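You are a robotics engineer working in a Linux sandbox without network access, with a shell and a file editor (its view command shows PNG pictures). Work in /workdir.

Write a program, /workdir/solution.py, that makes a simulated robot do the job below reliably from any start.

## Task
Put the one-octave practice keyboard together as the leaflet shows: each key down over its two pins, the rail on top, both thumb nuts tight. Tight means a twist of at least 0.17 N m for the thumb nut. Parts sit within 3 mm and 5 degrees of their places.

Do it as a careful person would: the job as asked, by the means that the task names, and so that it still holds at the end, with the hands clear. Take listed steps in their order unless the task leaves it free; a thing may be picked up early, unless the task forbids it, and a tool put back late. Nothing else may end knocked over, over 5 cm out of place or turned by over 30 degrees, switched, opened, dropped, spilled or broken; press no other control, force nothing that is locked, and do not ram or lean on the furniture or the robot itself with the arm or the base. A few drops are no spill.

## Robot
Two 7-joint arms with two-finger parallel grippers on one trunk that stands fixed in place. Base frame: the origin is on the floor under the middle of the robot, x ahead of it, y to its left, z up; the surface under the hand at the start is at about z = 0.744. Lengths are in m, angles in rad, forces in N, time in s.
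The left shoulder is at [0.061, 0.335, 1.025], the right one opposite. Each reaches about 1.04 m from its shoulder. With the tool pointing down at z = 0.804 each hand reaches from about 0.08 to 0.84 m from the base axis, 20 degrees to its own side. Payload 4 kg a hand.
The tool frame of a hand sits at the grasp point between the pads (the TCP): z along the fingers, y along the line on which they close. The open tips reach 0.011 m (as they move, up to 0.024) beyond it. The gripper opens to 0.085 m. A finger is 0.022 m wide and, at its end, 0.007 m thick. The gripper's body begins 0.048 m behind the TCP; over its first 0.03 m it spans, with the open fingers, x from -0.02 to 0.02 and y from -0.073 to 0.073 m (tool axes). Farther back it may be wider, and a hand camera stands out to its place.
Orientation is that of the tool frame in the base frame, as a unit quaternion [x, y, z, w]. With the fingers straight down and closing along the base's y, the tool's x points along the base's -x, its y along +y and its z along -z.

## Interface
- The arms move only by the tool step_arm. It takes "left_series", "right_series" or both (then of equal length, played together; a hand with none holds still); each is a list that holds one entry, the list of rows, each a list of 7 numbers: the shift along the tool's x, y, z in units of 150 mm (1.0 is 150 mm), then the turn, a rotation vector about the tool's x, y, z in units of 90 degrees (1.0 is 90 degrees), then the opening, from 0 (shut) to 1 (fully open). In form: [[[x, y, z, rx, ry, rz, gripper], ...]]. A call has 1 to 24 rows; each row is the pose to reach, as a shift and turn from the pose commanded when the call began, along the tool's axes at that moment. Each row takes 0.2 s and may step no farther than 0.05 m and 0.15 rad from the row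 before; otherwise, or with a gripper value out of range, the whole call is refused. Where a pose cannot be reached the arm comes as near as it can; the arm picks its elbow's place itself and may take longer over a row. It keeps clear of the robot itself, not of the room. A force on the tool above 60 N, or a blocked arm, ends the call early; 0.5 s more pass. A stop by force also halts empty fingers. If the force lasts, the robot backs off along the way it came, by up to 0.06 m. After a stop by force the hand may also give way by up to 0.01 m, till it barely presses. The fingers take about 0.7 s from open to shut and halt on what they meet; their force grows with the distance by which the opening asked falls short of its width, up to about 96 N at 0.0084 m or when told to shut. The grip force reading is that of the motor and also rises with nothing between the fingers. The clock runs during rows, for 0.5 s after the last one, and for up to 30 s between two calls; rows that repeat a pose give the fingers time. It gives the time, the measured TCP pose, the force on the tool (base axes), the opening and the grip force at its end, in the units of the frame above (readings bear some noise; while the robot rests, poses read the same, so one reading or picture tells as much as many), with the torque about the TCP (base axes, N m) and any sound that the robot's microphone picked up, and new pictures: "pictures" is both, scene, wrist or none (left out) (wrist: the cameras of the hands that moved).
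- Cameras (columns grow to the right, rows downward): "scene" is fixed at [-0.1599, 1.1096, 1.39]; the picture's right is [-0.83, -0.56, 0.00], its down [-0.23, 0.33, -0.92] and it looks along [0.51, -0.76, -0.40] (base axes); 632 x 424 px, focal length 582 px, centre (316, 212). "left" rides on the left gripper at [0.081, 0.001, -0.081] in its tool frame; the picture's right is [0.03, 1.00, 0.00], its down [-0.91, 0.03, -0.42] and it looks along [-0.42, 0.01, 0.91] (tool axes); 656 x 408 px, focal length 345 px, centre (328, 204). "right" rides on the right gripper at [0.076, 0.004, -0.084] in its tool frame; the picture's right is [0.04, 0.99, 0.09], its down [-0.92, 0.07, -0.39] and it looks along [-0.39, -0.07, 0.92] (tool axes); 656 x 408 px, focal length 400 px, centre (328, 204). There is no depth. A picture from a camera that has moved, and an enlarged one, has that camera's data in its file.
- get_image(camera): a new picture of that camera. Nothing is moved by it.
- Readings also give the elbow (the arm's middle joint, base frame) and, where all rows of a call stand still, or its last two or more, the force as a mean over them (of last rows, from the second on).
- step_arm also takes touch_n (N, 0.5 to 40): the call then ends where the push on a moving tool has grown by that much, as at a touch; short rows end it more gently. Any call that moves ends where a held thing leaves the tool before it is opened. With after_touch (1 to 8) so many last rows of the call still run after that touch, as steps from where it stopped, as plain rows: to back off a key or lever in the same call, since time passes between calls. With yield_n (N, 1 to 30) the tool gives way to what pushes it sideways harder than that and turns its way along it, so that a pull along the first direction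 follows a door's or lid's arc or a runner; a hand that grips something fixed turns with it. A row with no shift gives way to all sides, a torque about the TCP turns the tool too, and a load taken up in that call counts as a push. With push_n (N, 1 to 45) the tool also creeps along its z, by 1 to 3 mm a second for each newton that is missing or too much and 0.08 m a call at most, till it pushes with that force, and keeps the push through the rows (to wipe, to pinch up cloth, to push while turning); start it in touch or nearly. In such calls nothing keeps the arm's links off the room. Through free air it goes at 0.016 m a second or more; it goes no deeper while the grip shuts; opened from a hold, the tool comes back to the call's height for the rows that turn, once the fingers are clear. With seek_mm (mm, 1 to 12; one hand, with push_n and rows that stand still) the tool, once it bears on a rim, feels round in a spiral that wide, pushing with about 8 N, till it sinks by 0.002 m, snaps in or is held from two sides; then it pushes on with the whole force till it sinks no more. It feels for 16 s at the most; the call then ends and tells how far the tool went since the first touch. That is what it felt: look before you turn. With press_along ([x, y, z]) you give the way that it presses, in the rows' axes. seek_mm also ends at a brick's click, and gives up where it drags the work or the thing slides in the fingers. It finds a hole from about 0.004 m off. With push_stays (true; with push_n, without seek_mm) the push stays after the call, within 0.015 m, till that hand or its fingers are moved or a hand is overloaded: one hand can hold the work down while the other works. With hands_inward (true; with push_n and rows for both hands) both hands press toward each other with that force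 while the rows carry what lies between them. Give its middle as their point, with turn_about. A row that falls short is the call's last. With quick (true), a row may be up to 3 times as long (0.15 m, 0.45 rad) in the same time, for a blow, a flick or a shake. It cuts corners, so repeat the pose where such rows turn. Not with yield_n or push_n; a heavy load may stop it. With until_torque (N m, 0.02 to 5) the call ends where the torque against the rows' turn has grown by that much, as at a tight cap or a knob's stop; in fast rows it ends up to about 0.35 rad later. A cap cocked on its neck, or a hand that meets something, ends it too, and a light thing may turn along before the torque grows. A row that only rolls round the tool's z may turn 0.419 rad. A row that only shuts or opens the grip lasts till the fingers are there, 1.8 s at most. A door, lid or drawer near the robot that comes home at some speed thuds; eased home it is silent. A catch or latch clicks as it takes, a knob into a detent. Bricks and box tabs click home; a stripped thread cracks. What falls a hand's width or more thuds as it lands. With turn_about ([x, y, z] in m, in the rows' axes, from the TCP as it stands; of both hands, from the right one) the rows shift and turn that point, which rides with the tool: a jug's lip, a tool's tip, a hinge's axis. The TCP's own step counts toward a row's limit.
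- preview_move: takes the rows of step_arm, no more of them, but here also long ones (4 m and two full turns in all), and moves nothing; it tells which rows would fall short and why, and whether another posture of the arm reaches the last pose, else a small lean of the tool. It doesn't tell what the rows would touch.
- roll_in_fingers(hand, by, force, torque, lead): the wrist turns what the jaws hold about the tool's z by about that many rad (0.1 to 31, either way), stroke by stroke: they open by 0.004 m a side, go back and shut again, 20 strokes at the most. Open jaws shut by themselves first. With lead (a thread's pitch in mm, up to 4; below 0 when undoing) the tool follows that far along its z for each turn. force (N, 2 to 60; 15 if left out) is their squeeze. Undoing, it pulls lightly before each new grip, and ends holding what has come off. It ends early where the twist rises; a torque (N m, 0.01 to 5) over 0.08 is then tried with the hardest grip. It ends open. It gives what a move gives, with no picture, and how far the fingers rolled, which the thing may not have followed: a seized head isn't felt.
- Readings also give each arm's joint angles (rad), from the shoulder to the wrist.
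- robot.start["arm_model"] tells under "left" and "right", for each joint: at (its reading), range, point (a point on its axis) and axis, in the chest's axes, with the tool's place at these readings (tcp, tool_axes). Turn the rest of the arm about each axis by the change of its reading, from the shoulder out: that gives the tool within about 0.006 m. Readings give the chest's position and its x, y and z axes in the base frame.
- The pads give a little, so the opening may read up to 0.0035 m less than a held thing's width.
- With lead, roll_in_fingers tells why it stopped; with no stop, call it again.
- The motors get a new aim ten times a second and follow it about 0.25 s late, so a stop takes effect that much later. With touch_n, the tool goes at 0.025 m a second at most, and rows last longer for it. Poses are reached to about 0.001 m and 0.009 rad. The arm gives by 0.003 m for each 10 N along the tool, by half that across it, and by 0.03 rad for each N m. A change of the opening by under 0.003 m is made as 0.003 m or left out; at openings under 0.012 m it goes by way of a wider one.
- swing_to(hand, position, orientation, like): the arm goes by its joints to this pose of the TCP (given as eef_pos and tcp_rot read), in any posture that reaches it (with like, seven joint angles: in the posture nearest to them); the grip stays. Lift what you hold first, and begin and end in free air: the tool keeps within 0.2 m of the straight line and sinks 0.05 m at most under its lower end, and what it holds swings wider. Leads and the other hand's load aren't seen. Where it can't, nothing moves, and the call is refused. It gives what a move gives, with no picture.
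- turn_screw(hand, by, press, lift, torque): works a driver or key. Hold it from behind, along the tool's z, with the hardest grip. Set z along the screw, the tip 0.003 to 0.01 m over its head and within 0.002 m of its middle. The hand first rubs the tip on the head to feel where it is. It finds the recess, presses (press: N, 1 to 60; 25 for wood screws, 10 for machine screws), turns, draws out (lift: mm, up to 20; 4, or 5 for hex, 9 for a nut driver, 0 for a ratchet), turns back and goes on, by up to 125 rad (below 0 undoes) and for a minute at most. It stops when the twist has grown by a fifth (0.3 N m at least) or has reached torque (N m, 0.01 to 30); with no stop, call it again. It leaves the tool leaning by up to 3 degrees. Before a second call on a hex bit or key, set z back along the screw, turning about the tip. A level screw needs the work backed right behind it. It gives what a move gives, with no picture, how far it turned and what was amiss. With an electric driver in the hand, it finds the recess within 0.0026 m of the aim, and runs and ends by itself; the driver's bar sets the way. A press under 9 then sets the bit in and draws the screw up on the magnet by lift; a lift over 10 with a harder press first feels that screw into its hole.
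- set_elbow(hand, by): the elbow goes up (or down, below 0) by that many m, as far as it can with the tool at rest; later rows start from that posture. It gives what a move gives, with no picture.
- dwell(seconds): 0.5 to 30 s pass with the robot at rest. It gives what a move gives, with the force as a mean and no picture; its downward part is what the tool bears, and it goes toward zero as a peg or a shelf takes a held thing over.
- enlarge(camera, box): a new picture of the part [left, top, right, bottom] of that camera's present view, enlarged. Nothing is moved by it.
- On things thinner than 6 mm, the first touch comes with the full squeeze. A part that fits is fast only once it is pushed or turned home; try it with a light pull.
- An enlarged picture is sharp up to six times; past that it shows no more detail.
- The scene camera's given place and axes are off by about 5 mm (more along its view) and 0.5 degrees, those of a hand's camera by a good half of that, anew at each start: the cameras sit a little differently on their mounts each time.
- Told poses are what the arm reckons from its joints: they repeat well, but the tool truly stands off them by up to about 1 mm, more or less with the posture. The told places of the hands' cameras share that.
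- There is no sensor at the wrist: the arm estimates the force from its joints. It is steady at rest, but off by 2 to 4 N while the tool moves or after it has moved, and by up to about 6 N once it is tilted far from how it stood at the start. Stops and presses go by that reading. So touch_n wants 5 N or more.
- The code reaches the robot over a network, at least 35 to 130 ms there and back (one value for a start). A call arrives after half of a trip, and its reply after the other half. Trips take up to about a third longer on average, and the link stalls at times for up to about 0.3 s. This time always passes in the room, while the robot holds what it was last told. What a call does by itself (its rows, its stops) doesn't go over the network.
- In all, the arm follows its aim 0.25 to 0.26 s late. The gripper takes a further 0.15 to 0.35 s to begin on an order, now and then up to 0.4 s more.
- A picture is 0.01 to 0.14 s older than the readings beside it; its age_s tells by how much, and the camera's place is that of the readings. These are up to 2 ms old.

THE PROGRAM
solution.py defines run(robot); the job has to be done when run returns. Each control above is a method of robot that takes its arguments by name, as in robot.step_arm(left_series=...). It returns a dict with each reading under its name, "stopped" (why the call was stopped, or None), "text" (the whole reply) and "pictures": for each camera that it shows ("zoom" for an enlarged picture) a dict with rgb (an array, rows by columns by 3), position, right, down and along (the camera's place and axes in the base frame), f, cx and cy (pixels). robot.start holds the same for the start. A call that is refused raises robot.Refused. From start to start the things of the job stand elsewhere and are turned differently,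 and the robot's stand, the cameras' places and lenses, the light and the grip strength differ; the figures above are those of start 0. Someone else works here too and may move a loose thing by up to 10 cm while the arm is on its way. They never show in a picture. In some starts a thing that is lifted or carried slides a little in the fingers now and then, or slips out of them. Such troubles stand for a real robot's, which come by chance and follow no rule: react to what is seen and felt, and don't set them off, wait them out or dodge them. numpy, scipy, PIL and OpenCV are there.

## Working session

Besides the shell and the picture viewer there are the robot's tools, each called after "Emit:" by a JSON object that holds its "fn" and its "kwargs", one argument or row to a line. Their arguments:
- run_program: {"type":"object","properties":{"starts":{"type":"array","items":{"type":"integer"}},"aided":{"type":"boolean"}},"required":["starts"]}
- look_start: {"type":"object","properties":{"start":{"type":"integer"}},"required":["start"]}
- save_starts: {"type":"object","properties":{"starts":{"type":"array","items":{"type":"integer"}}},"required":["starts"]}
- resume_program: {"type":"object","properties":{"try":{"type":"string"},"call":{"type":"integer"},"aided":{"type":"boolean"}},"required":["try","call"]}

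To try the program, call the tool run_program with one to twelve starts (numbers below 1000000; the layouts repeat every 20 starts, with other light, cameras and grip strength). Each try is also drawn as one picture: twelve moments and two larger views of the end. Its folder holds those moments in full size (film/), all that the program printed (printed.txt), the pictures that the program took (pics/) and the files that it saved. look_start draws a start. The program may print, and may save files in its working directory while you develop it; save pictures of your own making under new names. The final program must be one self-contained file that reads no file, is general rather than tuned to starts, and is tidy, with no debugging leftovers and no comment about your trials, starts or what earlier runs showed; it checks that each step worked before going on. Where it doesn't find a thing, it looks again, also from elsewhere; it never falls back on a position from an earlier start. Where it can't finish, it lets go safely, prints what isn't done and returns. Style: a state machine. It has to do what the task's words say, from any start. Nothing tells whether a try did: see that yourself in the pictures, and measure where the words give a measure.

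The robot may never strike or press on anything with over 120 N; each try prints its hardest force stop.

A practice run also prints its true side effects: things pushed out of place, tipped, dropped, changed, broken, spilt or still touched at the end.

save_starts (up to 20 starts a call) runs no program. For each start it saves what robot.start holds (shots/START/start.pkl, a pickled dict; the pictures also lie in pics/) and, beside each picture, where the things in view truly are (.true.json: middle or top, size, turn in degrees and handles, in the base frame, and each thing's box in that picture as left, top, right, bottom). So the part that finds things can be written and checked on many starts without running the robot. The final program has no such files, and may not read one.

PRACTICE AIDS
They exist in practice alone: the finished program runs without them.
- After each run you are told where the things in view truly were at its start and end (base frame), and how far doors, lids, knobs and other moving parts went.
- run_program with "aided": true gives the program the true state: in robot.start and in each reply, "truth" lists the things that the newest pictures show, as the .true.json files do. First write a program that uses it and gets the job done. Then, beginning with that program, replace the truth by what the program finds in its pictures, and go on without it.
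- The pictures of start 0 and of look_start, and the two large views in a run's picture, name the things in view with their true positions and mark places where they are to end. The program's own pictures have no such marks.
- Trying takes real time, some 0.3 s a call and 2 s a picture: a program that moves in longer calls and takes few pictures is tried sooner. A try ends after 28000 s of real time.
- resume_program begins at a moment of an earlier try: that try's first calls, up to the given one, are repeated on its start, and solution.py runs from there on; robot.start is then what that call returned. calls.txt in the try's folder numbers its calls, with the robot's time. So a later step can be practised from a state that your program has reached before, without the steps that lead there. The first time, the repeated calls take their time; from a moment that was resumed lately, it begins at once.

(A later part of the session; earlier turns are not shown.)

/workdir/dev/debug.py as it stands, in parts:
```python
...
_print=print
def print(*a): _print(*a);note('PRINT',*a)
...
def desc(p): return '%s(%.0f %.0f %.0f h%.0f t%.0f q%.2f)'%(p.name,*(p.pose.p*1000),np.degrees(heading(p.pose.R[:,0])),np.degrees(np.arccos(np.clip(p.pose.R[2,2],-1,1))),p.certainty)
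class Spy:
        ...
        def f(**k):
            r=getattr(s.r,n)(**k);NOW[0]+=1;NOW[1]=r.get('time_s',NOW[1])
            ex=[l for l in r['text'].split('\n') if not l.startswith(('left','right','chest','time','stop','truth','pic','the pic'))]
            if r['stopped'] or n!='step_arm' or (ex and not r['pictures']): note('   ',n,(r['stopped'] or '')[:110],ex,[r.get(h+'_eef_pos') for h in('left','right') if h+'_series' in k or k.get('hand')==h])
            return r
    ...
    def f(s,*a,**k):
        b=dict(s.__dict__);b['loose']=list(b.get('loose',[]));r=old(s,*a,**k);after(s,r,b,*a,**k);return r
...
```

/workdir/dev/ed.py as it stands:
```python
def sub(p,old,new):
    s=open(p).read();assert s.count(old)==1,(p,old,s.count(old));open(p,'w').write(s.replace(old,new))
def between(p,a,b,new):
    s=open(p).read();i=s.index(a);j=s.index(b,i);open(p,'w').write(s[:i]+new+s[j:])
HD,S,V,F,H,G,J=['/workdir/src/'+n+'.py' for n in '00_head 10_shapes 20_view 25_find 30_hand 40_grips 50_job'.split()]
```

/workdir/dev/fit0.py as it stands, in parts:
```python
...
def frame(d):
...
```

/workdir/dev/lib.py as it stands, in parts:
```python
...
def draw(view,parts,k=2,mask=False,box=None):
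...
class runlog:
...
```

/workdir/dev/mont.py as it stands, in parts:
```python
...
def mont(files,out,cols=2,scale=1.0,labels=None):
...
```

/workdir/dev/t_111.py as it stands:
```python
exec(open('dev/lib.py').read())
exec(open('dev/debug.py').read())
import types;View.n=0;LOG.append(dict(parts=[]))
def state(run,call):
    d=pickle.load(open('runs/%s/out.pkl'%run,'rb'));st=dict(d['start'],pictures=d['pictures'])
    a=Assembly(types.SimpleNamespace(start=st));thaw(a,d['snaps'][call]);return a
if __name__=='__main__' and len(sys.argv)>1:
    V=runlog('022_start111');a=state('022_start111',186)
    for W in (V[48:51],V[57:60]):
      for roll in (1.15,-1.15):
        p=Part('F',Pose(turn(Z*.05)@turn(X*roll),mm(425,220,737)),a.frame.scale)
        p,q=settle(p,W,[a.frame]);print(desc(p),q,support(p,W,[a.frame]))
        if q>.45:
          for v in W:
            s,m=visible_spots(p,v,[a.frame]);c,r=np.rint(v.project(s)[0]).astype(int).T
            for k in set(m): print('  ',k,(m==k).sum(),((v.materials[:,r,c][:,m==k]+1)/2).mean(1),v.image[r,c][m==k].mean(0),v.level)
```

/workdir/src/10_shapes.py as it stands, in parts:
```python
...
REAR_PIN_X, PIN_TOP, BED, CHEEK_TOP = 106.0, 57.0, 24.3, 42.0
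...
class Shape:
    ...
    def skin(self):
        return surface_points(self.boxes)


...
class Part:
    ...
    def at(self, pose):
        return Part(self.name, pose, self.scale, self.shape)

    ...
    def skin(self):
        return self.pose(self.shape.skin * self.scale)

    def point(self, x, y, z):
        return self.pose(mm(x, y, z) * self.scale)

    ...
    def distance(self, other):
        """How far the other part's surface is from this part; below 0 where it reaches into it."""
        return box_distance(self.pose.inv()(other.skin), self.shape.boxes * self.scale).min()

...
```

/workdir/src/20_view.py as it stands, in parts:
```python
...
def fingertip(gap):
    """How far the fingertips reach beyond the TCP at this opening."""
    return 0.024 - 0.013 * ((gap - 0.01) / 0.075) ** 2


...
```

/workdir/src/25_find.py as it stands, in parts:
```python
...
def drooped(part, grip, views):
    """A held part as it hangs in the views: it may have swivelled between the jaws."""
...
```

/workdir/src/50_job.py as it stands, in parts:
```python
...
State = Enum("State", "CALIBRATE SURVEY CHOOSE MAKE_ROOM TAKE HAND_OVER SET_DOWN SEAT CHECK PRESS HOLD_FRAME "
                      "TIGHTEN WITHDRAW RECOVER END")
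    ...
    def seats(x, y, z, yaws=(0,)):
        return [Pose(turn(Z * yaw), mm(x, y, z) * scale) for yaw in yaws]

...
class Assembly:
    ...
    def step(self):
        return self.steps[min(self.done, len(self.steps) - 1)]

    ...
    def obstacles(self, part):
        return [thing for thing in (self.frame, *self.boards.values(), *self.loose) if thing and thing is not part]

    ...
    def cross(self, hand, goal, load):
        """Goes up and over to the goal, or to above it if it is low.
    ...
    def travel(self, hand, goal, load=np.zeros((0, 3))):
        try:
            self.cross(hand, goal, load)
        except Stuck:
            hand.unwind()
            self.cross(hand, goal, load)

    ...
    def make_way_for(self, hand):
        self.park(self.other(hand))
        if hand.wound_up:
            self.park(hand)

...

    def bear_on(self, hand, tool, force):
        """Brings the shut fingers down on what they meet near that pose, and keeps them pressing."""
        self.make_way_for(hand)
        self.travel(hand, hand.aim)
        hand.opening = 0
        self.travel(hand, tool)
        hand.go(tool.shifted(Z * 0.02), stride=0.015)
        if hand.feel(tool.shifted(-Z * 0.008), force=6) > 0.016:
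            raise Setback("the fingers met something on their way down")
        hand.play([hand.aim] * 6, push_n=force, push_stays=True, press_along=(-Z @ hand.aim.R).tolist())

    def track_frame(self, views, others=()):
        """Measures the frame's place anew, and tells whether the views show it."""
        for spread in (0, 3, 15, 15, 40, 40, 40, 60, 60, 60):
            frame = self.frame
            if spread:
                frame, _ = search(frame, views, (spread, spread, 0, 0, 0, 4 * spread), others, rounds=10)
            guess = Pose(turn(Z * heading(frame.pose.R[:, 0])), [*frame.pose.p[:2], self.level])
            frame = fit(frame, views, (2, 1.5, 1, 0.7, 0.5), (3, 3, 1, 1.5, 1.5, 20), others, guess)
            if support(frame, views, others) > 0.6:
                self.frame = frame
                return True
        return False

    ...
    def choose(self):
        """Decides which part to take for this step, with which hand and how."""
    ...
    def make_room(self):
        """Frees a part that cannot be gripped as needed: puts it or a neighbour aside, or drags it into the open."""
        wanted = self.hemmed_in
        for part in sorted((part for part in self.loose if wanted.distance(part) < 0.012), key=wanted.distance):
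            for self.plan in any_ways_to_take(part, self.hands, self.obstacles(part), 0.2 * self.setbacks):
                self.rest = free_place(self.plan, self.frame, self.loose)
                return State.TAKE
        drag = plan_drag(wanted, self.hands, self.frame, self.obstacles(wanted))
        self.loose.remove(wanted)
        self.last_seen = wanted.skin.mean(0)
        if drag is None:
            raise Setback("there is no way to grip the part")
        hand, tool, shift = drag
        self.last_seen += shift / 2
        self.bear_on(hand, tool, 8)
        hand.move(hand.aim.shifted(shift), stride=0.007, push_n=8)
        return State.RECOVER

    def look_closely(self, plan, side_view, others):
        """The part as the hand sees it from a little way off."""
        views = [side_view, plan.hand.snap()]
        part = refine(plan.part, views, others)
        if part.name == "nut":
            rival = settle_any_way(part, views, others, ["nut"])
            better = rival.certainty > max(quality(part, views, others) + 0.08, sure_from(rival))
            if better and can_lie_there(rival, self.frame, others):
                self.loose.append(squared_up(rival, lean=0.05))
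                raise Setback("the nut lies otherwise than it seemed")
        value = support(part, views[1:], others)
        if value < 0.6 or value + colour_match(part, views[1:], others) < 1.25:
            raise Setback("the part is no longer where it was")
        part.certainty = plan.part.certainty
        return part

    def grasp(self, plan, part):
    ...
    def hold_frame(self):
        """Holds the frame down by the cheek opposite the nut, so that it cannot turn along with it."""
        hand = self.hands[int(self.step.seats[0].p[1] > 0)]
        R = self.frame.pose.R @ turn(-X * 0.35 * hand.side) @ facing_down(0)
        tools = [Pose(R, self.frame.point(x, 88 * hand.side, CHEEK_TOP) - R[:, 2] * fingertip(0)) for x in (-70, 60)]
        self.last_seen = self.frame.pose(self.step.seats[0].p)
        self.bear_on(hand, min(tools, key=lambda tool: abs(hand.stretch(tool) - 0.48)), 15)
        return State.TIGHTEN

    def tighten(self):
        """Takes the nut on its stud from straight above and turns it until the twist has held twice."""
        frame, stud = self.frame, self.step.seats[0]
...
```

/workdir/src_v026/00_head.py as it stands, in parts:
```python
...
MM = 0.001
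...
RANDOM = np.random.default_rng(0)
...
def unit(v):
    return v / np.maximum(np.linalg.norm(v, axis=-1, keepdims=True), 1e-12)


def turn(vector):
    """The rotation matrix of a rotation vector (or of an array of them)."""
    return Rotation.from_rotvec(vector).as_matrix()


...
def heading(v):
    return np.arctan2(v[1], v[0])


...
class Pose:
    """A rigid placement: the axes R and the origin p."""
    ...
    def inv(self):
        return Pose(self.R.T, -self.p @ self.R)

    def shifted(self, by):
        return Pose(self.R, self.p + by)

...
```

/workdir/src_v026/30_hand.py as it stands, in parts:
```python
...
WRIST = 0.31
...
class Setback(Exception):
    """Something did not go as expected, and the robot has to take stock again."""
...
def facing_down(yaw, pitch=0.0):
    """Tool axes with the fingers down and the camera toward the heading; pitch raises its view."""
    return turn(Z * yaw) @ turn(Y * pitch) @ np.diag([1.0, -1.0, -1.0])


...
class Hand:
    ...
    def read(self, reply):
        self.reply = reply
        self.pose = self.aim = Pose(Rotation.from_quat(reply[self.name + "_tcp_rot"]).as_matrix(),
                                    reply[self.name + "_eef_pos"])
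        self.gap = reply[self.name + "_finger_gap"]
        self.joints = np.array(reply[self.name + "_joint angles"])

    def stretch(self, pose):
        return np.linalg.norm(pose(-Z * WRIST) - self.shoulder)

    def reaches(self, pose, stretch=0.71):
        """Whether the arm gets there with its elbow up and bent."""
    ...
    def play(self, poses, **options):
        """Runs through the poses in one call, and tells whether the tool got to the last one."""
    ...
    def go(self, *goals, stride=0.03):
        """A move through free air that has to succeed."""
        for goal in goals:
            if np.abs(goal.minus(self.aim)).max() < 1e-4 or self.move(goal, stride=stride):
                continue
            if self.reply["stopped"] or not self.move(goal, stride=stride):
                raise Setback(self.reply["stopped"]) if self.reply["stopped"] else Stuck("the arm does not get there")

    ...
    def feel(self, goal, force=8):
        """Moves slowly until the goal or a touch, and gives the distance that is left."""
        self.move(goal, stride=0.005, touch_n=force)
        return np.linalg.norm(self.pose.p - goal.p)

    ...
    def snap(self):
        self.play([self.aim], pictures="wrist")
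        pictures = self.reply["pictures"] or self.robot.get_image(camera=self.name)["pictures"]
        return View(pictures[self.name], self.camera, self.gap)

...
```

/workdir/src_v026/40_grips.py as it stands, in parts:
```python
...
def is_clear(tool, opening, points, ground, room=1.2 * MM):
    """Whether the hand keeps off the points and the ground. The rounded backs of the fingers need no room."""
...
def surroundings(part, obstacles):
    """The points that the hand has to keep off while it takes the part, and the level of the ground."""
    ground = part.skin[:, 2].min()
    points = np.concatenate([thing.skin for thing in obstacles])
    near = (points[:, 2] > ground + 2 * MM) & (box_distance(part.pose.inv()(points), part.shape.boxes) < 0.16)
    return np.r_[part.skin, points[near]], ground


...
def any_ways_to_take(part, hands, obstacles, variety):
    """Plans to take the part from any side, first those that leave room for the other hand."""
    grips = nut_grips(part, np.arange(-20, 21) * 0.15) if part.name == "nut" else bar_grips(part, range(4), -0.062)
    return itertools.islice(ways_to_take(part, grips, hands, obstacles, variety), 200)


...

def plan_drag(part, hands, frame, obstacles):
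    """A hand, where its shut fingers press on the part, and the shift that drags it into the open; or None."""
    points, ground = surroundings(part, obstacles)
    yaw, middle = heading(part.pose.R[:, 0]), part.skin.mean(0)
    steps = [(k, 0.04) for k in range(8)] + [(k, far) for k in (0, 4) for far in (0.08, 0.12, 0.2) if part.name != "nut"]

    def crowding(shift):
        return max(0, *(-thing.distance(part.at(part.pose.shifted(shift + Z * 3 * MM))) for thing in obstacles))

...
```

```bash
cd /workdir && python - <<'E'
exec(open('/workdir/dev/ed.py').read())
between(J,"        self.travel(taking.hand, part.pose @ taking.taking @ Pose(p=-Z * 0.16))","        except Setback:",'''        far_off = [part.pose @ taking.taking @ Pose(p=(0, aside, -0.14)) for aside in (-0.06, 0.06)]
        self.travel(taking.hand, max(far_off, key=lambda pose: np.linalg.norm(pose.p - giving.hand.pose(-Z * WRIST))))
        side_view = taking.hand.snap()
        taking = taking._replace(part=drooped(part, giving.grip, [view, side_view]))
        hover = taking.part.pose @ taking.taking @ Pose(p=-Z * 0.04)
        try:
            taking.hand.go(hover, stride=0.015)
            self.grasp(taking, self.look_closely(taking, side_view, []))
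''')
E
sed -n '/def hand_over/,/return State.SEAT/p' src/50_job.py | sed -n 8,22p
cat > dev/t_g1.py <<'E'
exec(open('dev/t_111.py').read().split("if __name__")[0])
V=runlog('027_start16')
for c,s in V.d['snaps'].items():
    if c>=571 and s['state'] in('CHOOSE','CHECK'):
        a=state('027_start16',c);f=a.frame.pose.inv()
        for p in a.loose:
            if p.name=='black':q=f@p.pose;print(c,q.p*1000,Rotation.from_matrix(q.R).as_euler('ZYX',degrees=True),'%.2f'%p.certainty,[(f@b.pose).p[:2]*1000 for k,b in a.boards.items() if k<0])
mont([draw(V[i],[],.8) for i in(162,164)],'pics/a.png',2)
E
python dev/t_g1.py
```

```text
        taking.hand.opening = taking.opening
        far_off = [part.pose @ taking.taking @ Pose(p=(0, aside, -0.14)) for aside in (-0.06, 0.06)]
        self.travel(taking.hand, max(far_off, key=lambda pose: np.linalg.norm(pose.p - giving.hand.pose(-Z * WRIST))))
        side_view = taking.hand.snap()
        taking = taking._replace(part=drooped(part, giving.grip, [view, side_view]))
        hover = taking.part.pose @ taking.taking @ Pose(p=-Z * 0.04)
        try:
            taking.hand.go(hover, stride=0.015)
            self.grasp(taking, self.look_closely(taking, side_view, []))
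        except Setback:
            taking.hand.move(hover @ Pose(p=-Z * 0.12), stride=0.015)
            raise
        self.next_plan = None
        giving.hand.set_fingers(giving.grip.width + 0.016)
        giving.hand.go(giving.hand.aim @ Pose(p=-Z * 0.14), stride=0.015)
571 [ -21.22 -110.79   -0.51] [0.19 0.25 0.89] 0.85 [array([ -19.67, -322.3 ])]
572 [ -21.14 -110.75   -0.46] [0.26 0.25 0.91] 0.85 [array([ -19.33, -322.26])]
594 [ -18.67 -110.76    0.2 ] [0.02 0.3  1.39] 0.85 [array([ -19.07, -322.02])]
609 [ -18.79 -111.04   -0.65] [0.15 0.42 0.73] 0.85 [array([ -19.57, -322.16])]
623 [ -20.31 -109.9     5.79] [-2.46  0.5  89.43] 0.85 [array([ -19.56, -322.36])]
637 [ -20.24 -109.81    6.35] [-2.41  0.18 91.26] 0.85 [array([ -19.51, -322.42])]
655 [ -20.13 -109.51    5.91] [-2.55  0.17 90.48] 0.85 [array([ -19.61, -322.39])]
670 [ -20.15 -109.53    5.66] [-2.5   0.31 88.82] 0.85 [array([ -19.53, -322.27])]
684 [ -20.01 -109.62    5.36] [-2.44  0.09 87.9 ] 0.85 [array([ -19.26, -322.36])]
698 [ -19.97 -109.11    6.21] [-2.31  0.41 91.41] 0.85 [array([ -19.5 , -322.37])]
712 [ -20.24 -109.37    6.29] [-2.34  0.47 89.03] 0.85 [array([ -24.77, -333.72])]
```

View /workdir/pics/a.png

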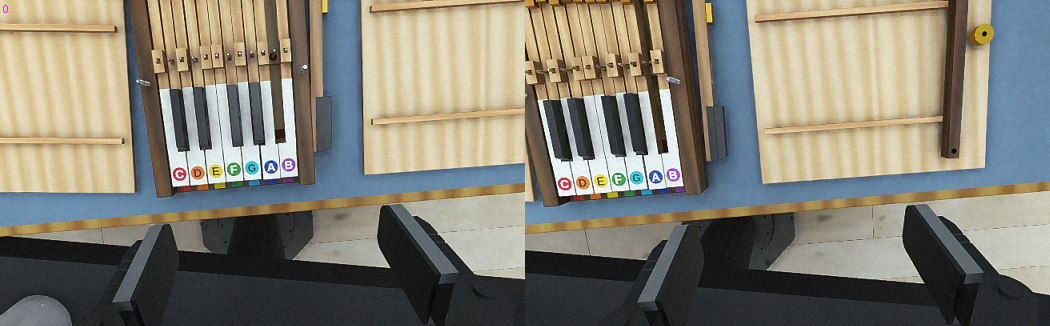

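```bash
cd /workdir && cat > dev/t_g2.py <<'E'
exec(open('dev/t_111.py').read().split("if __name__")[0])
import re
a=state('027_start16',594);f=a.frame.pose.inv();print(a.frame.scale)
for l in open('runs/027_start16/log.txt'):
    if int(l.split()[0])>572 and ('step_arm stopped' in l or 'SHORT' in l):
        m=re.findall(r'\[\[(.*)\]\]',l)
        print(l.split()[0],l.split()[2:9],f(np.array(eval(m[0])))*1000-Z*24 if m else l[20:110])
for c in (572,594,637,655):
    a=state('027_start16',c);p=[p for p in a.loose if p.name=='black'][0];h,t,s=plan_drag(p,a.hands,a.frame,a.obstacles(p))
    print(c,h.name,f(t.p)*1000-Z*24,round(np.degrees(heading((f@t).R[:,0]))),f.R@s*1000)
E
python dev/t_g2.py | cut -c1-170; sed -n '578,586p' runs/027_start16/calls.txt | cut -c1-160
```

```text
1.013293595099445
575 ['step_arm', 'stopped', 'in', 'row', '6', '(right', 'hand):'] [ -90.41 -116.16   25.31]
577 ['SHORT', 'right', '[', '0.32', '-0.07', '0.79]', '[-0.26'] T right [ 0.32 -0.07  0.79] [-0.26  0.38 -6.9  -4.1  -1.8  -0.  ] [1.489, 0.794, 1.031, 2.
597 ['step_arm', 'stopped', 'in', 'row', '6', '(right', 'hand):'] [ -47.11 -116.73   25.54]
599 ['SHORT', 'right', '[', '0.42', '-0.08', '0.79]', '['] T right [ 0.42 -0.08  0.79] [  0.55  -0.5  -13.8    0.     0.     0.  ] [0.44, 0.696, -0.2
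612 ['step_arm', 'stopped', 'in', 'row', '6', '(right', 'hand):'] [  13.83 -117.03   13.88]
614 ['SHORT', 'right', '[', '0.48', '-0.07', '0.78]', '[-0.07'] T right [ 0.48 -0.07  0.78] [-0.07 -0.52 -8.1   0.    0.    0.  ] [0.534, 0.768, -0.038, 1
626 ['step_arm', 'stopped', 'in', 'row', '6', '(right', 'hand):'] [ -20.21 -124.74   10.34]
628 ['SHORT', 'right', '[', '0.44', '-0.08', '0.78]', '[-0.61'] T right [ 0.44 -0.08  0.78] [-0.61 -0.77 -7.9   0.    0.    0.  ] [0.532, 0.724, -0.063, 1
640 ['step_arm', 'stopped', 'in', 'row', '6', '(right', 'hand):'] [  66.93 -121.81   10.41]
658 ['step_arm', 'stopped', 'in', 'row', '6', '(right', 'hand):'] [  25.63 -114.19   10.29]
660 ['SHORT', 'right', '[', '0.49', '-0.06', '0.78]', '['] T right [ 0.49 -0.06  0.78] [ 0.53  0.3  -5.1   4.33 -1.12  0.  ] [0.223, 0.876, -0.562, 1
673 ['step_arm', 'stopped', 'in', 'row', '6', '(right', 'hand):'] [ -77.39 -122.26   10.4 ]
675 ['SHORT', 'right', '[', '0.44', '-0.08', '0.78]', '[-0.21'] T right [ 0.44 -0.08  0.78] [-0.21 -0.78 -8.4  -2.27  3.85  0.01] [0.414, 0.744, -0.241, 1
687 ['step_arm', 'stopped', 'in', 'row', '6', '(right', 'hand):'] [ -60.19 -118.27   10.33]
701 ['step_arm', 'stopped', 'in', 'row', '6', '(right', 'hand):'] [ -85.7  -138.32    9.26]
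703 ['SHORT', 'right', '[', '0.38', '-0.11', '0.78]', '['] T right [ 0.38 -0.11  0.78] [ 0.32  0.69 -8.1   0.    0.    0.  ] [0.394, 0.674, -0.3, 2.0
715 ['step_arm', 'stopped', 'in', 'row', '6', '(right', 'hand):'] [ -68.39 -116.98   10.32]
572 right [ -76.12 -115.47   28.02] -90 [-80.    -0.35  -0.06]
594 right [ -73.99 -121.11   29.08] 90 [-80.    -0.02  -0.06]
637 right [  70.4  -117.84   13.  ] 178 [-29.41 -27.11  -0.08]
655 right [-102.29 -133.52   11.72] -2 [-29.46 -27.06  -0.08]
578 1208.9 s step_arm
579 1210.3 s step_arm
580 1211.1 s step_arm
581 1212.9 s step_arm
582 1216.7 s step_arm
583 1217.5 s step_arm
584 1222.1 s step_arm
585 1222.9 s step_arm
586 1224.3 s step_arm
```

```bash
cd /workdir; python - <<'E'
exec(open('/workdir/dev/ed.py').read())
s=open(G).read();s=s[:s.index("def plan_drag(")]+'''def useful_shifts(part, hands, frame, obstacles):
    """Shifts that take a hemmed-in part to where it can be gripped, roughly the best first."""
    yaw, middle = heading(part.pose.R[:, 0]), part.skin.mean(0)
    eighths, lengths = (range(8), [0.04]) if part.name == "nut" else ((0, 4), (0.04, 0.08, 0.12, 0.2))

    def crowding(shift):
        return max(0, *(-thing.distance(part.at(part.pose.shifted(shift + Z * 3 * MM))) for thing in obstacles))

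    def promise(shift):
        before, after = (abs(frame.pose.inv()(at)[0] - 0.01) for at in (middle, middle + shift))
        blocked = any(crowding(shift * t) > crowding(0) + 3 * MM for t in (0.25, 0.5, 0.75, 1))
        if blocked or after > max(0.14, before):
            return 0
        ways = any_ways_to_take(part.at(part.pose.shifted(0.85 * shift)), hands, obstacles, 0)
        return sum(0.75 - way.hand.stretch(way.part.pose @ way.taking) for way in ways) * RANDOM.uniform(0.5, 1)

    shifts = [turn(Z * (yaw + k * np.pi / 4)) @ X * length for k in eighths for length in lengths]
    promises = np.array([promise(shift) for shift in shifts])
    return [shifts[k] for k in np.argsort(-promises) if promises[k] > 0]


def plan_push(part, hands, frame, obstacles):
    """A hand, the pose of its shut fingers behind the part and their shift to push it into the open; or None."""
    points, ground = surroundings(part, obstacles)
    for shift in useful_shifts(part, hands, frame, obstacles):
        way = unit(shift)
        end = part.skin[part.skin @ way < (part.skin @ way).min() + 4 * MM]
        for _ in range(200):
            tips = end.mean(0) - way * 0.021 + np.cross(Z, way) * RANDOM.normal(0, 4 * MM)
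            tips[2] = RANDOM.uniform(end[:, 2].min() + 2 * MM, end[:, 2].max() - 4 * MM)
            tool = Pose(facing_down(heading(way) + RANDOM.integers(4) * np.pi / 2), tips + Z * fingertip(0))
            poses = [tool.shifted((shift + way * 0.008) * t) for t in np.linspace(0, 1, 10)]
            for hand in sorted(hands, key=lambda hand: hand.stretch(tool)):
                if is_clear(tool, 0, points, ground) and all(
                        hand.reaches(pose) and is_clear(pose, 0, points[len(part.skin):], ground) for pose in poses):
                    return hand, tool, poses[-1].p - tool.p
    return None


''';open(G,'w').write(s)
sub(J,"or drags it into the open","or pushes it into the open")
between(J,"        drag = plan_drag(","    def look_closely(",'''        push = plan_push(wanted, self.hands, self.frame, self.obstacles(wanted))
        self.loose.remove(wanted)
        self.last_seen = wanted.skin.mean(0)
        if push is None:
            raise Setback("there is no way to grip the part")
        hand, tool, shift = push
        self.last_seen += shift / 2
        if self.reach_down(hand, tool) > 0.004:
            raise Setback("the fingers met something on their way down")
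        hand.feel(hand.aim.shifted(shift), force=7)
        return State.RECOVER

''')
between(J,"    def bear_on(","    def track_frame(",'''    def reach_down(self, hand, tool):
        """Lowers the shut fingers to that pose or until they touch, and gives the distance that is left."""
        self.make_way_for(hand)
        self.travel(hand, hand.aim)
        hand.opening = 0
        self.travel(hand, tool)
        hand.go(tool.shifted(Z * 0.028), stride=0.015)
        return hand.feel(tool, force=6)

''')
between(J,"        tools = [Pose(R, self.frame.point(x, 88","        return State.TIGHTEN",'''        tools = [Pose(R, self.frame.point(x, 88 * hand.side, CHEEK_TOP) - R[:, 2] * fingertip(0)) for x in (-70, 60)]
        tool = min(tools, key=lambda tool: abs(hand.stretch(tool) - 0.48))
        self.last_seen = self.frame.pose(self.step.seats[0].p)
        if self.reach_down(hand, tool.shifted(-Z * 0.008)) > 0.016:
            raise Setback("the fingers met something above the cheek")
        hand.play([hand.aim] * 6, push_n=15, push_stays=True, press_along=(-Z @ hand.aim.R).tolist())
''')
E
grep -n "return State.TIGHTEN" src/50_job.py; sed -i 's/plan_drag/plan_push/; /^for l in open/,/print(l.split/d' dev/t_g2.py; cat >> dev/t_g2.py <<'E'
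for run in sorted(os.listdir('runs')):
  if run>='027':
    for c,s in runlog(run).d['snaps'].items():
      if s['state']=='CHOOSE' and run!='027_start16' and ('%4d'%c,) in [(l[:4],) for l in open('runs/%s/log.txt'%run) if ' MAKE_ROOM ' in l]:
        a=state(run,c);TXT.clear()
        try:
          if a.choose() is State.MAKE_ROOM:
            p=a.hemmed_in;r=plan_push(p,a.hands,a.frame,a.obstacles(p));_print(run,c,desc(p),'take' if any(any_ways_to_take(p,a.hands,a.obstacles(p),0)) else '-',r and a.frame.pose.R.T@r[2]*1000)
        except Setback as e:pass
E
python dev/t_g2.py | cut -c1-150
```

```text
493:        return State.TIGHTEN
Still running in the background as job /tmp/bash_jobs.1000/7bd3eb2c2ea2 (pid 9050).
```

```bash
cd /workdir; cat /tmp/bash_jobs.1000/7bd3eb2c2ea2/stdout /tmp/bash_jobs.1000/7bd3eb2c2ea2/stderr | tail -5; ps aux | grep t_g2 | head -2 | cut -c1-150; kill -INT $(pgrep -f "^python dev/t_g2.py"); sleep 3; cat /tmp/bash_jobs.1000/7bd3eb2c2ea2/stdout; tail -30 /tmp/bash_jobs.1000/7bd3eb2c2ea2/stderr | grep File | cut -c1-120
```

```text
493:        return State.TIGHTEN
agent     9078  0.0  0.0   4320  2692 ?        S    11:54   0:00 grep t_g2
493:        return State.TIGHTENkill: usage: kill [-s sigspec | -n signum | -sigspec] pid | jobspec ... or kill -l [sigspec]
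```

```bash
cd /workdir; kill -INT 9056; sleep 3; cat /tmp/bash_jobs.1000/7bd3eb2c2ea2/stdout; grep File /tmp/bash_jobs.1000/7bd3eb2c2ea2/stderr | cut -c1-120
```

```text
493:        return State.TIGHTEN
1.013293595099445
572 right [ 116.88 -121.04    9.52] 90 [-88.    -0.38  -0.06]
594 right [ 119.19 -114.71    5.25] -90 [-88.    -0.02  -0.06]
637 right [-146.86 -120.3     6.85] 88 [127.89  -5.19   0.08]
655 right [-146.61 -113.67    4.99] -92 [127.88  -5.44   0.08]
027_start10 496 black(463 -18 747 h4 t87 q0.85) - [-87.95   2.98   0.07]
027_start11 314 G(423 217 739 h2 t73 q0.85) - [-87.99   1.5   -0.04]
027_start15 66 C(656 181 738 h-14 t72 q0.85) - [127.99   1.71   0.11]
027_start15 83 C(656 181 738 h-14 t72 q0.85) - [127.99   1.64   0.01]
027_start15 111 C(656 181 738 h-14 t72 q0.85) - [127.99   1.64   0.01]
027_start15 234 D(687 285 753 h-14 t91 q0.85) - [88.    0.72  0.02]
027_start19 121 D(476 75 730 h-8 t0 q0.85) - [-87.71   7.17  -0.16]
027_start19 822 nut(467 -169 779 h-130 t79 q0.85) take None
027_start19 1099 nut(457 -158 790 h48 t152 q0.85) take None
027_start19 1376 nut(566 -86 794 h-4 t132 q0.85) take [-48.     0.49   0.01]
027_start19 1581 nut(561 -119 802 h-5 t133 q0.85) take [-35.21 -32.62   0.  ]
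027_start3 90 C(515 354 759 h-3 t90 q0.85) - [88.    0.49  0.11]
027_start3 866 nut(307 114 767 h-94 t86 q0.85) - None
027_start3 894 nut(404 114 784 h-95 t94 q0.85) - None
027_start3 912 nut(403 114 784 h-95 t94 q0.85) - None
027_start4 107 C(513 121 739 h-8 t37 q0.85) - [87.95 -2.84 -0.06]
027_start4 112 C(513 121 739 h-8 t37 q0.85) - [87.95 -2.84 -0.06]
027_start4 136 C(513 124 733 h-9 t1 q0.85) - [-87.89   4.48  -0.02]
027_start4 398 F(516 205 749 h-6 t0 q0.85) - [-48.    -0.03  -0.06]
027_start4 586 black(473 -89 758 h-6 t171 q0.85) - None
027_start4 610 black(473 -89 758 h-6 t171 q0.85) - [-88.    -0.23  -0.08]
027_start4 627 black(467 -88 758 h-6 t171 q0.85) - [-88.     0.49  -0.05]
027_start4 862 nut(520 -55 784 h-171 t89 q0.85) - [ 12.26 -46.41  -0.02]
027_start4 877 nut(525 -54 784 h-171 t90 q0.85) take [ 11.79 -46.53  -0.05]
027_start4 960 nut(472 165 746 h-16 t101 q0.85) take [-39.57 -27.17  -0.01]
027_start4 1023 nut(471 164 744 h-18 t91 q0.85) take [-40.61 -25.6    0.03]
  File "/workdir/dev/t_g2.py", line 14, in <module>
  File "/workdir/src/40_grips.py", line 191, in plan_push
  File "/workdir/src/40_grips.py", line 184, in useful_shifts
  File "/workdir/src/40_grips.py", line 181, in promise
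  File "/workdir/src/40_grips.py", line 181, in <genexpr>
  File "/workdir/src/40_grips.py", line 99, in ways_to_take
  File "/workdir/src/40_grips.py", line 22, in is_clear
  File "/workdir/src/10_shapes.py", line 101, in box_distance
```

```bash
cd /workdir && cat /tmp/bash_jobs.1000/7bd3eb2c2ea2/stdout | tail -40; tail -5 /tmp/bash_jobs.1000/7bd3eb2c2ea2/stderr; wc -l src/*; ps aux | grep python | head
```

```text
493:        return State.TIGHTEN
1.013293595099445
572 right [ 116.88 -121.04    9.52] 90 [-88.    -0.38  -0.06]
594 right [ 119.19 -114.71    5.25] -90 [-88.    -0.02  -0.06]
637 right [-146.86 -120.3     6.85] 88 [127.89  -5.19   0.08]
655 right [-146.61 -113.67    4.99] -92 [127.88  -5.44   0.08]
027_start10 496 black(463 -18 747 h4 t87 q0.85) - [-87.95   2.98   0.07]
027_start11 314 G(423 217 739 h2 t73 q0.85) - [-87.99   1.5   -0.04]
027_start15 66 C(656 181 738 h-14 t72 q0.85) - [127.99   1.71   0.11]
027_start15 83 C(656 181 738 h-14 t72 q0.85) - [127.99   1.64   0.01]
027_start15 111 C(656 181 738 h-14 t72 q0.85) - [127.99   1.64   0.01]
027_start15 234 D(687 285 753 h-14 t91 q0.85) - [88.    0.72  0.02]
027_start19 121 D(476 75 730 h-8 t0 q0.85) - [-87.71   7.17  -0.16]
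027_start19 822 nut(467 -169 779 h-130 t79 q0.85) take None
027_start19 1099 nut(457 -158 790 h48 t152 q0.85) take None
027_start19 1376 nut(566 -86 794 h-4 t132 q0.85) take [-48.     0.49   0.01]
027_start19 1581 nut(561 -119 802 h-5 t133 q0.85) take [-35.21 -32.62   0.  ]
027_start3 90 C(515 354 759 h-3 t90 q0.85) - [88.    0.49  0.11]
027_start3 866 nut(307 114 767 h-94 t86 q0.85) - None
027_start3 894 nut(404 114 784 h-95 t94 q0.85) - None
027_start3 912 nut(403 114 784 h-95 t94 q0.85) - None
027_start4 107 C(513 121 739 h-8 t37 q0.85) - [87.95 -2.84 -0.06]
027_start4 112 C(513 121 739 h-8 t37 q0.85) - [87.95 -2.84 -0.06]
027_start4 136 C(513 124 733 h-9 t1 q0.85) - [-87.89   4.48  -0.02]
027_start4 398 F(516 205 749 h-6 t0 q0.85) - [-48.    -0.03  -0.06]
027_start4 586 black(473 -89 758 h-6 t171 q0.85) - None
027_start4 610 black(473 -89 758 h-6 t171 q0.85) - [-88.    -0.23  -0.08]
027_start4 627 black(467 -88 758 h-6 t171 q0.85) - [-88.     0.49  -0.05]
027_start4 862 nut(520 -55 784 h-171 t89 q0.85) - [ 12.26 -46.41  -0.02]
027_start4 877 nut(525 -54 784 h-171 t90 q0.85) take [ 11.79 -46.53  -0.05]
027_start4 960 nut(472 165 746 h-16 t101 q0.85) take [-39.57 -27.17  -0.01]
027_start4 1023 nut(471 164 744 h-18 t91 q0.85) take [-40.61 -25.6    0.03]
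    return (box_distance(points, boxes) > -0.5 * MM).all() and (box_distance(points, boxes[[2, 6]]) > room).all()
            ~~~~~~~~~~~~^^^^^^^^^^^^^^^
  File "/workdir/src/10_shapes.py", line 101, in box_distance
    out = np.maximum(boxes[:, 0] - points[..., None, :], points[..., None, :] - boxes[:, 1])
KeyboardInterrupt
   81 src/00_head.py
  248 src/10_shapes.py
  247 src/20_view.py
  255 src/25_find.py
  163 src/30_hand.py
  205 src/40_grips.py
  551 src/50_job.py
 1750 total
agent     9131  0.0  0.0   4320  2652 ?        S    11:55   0:00 grep python
```

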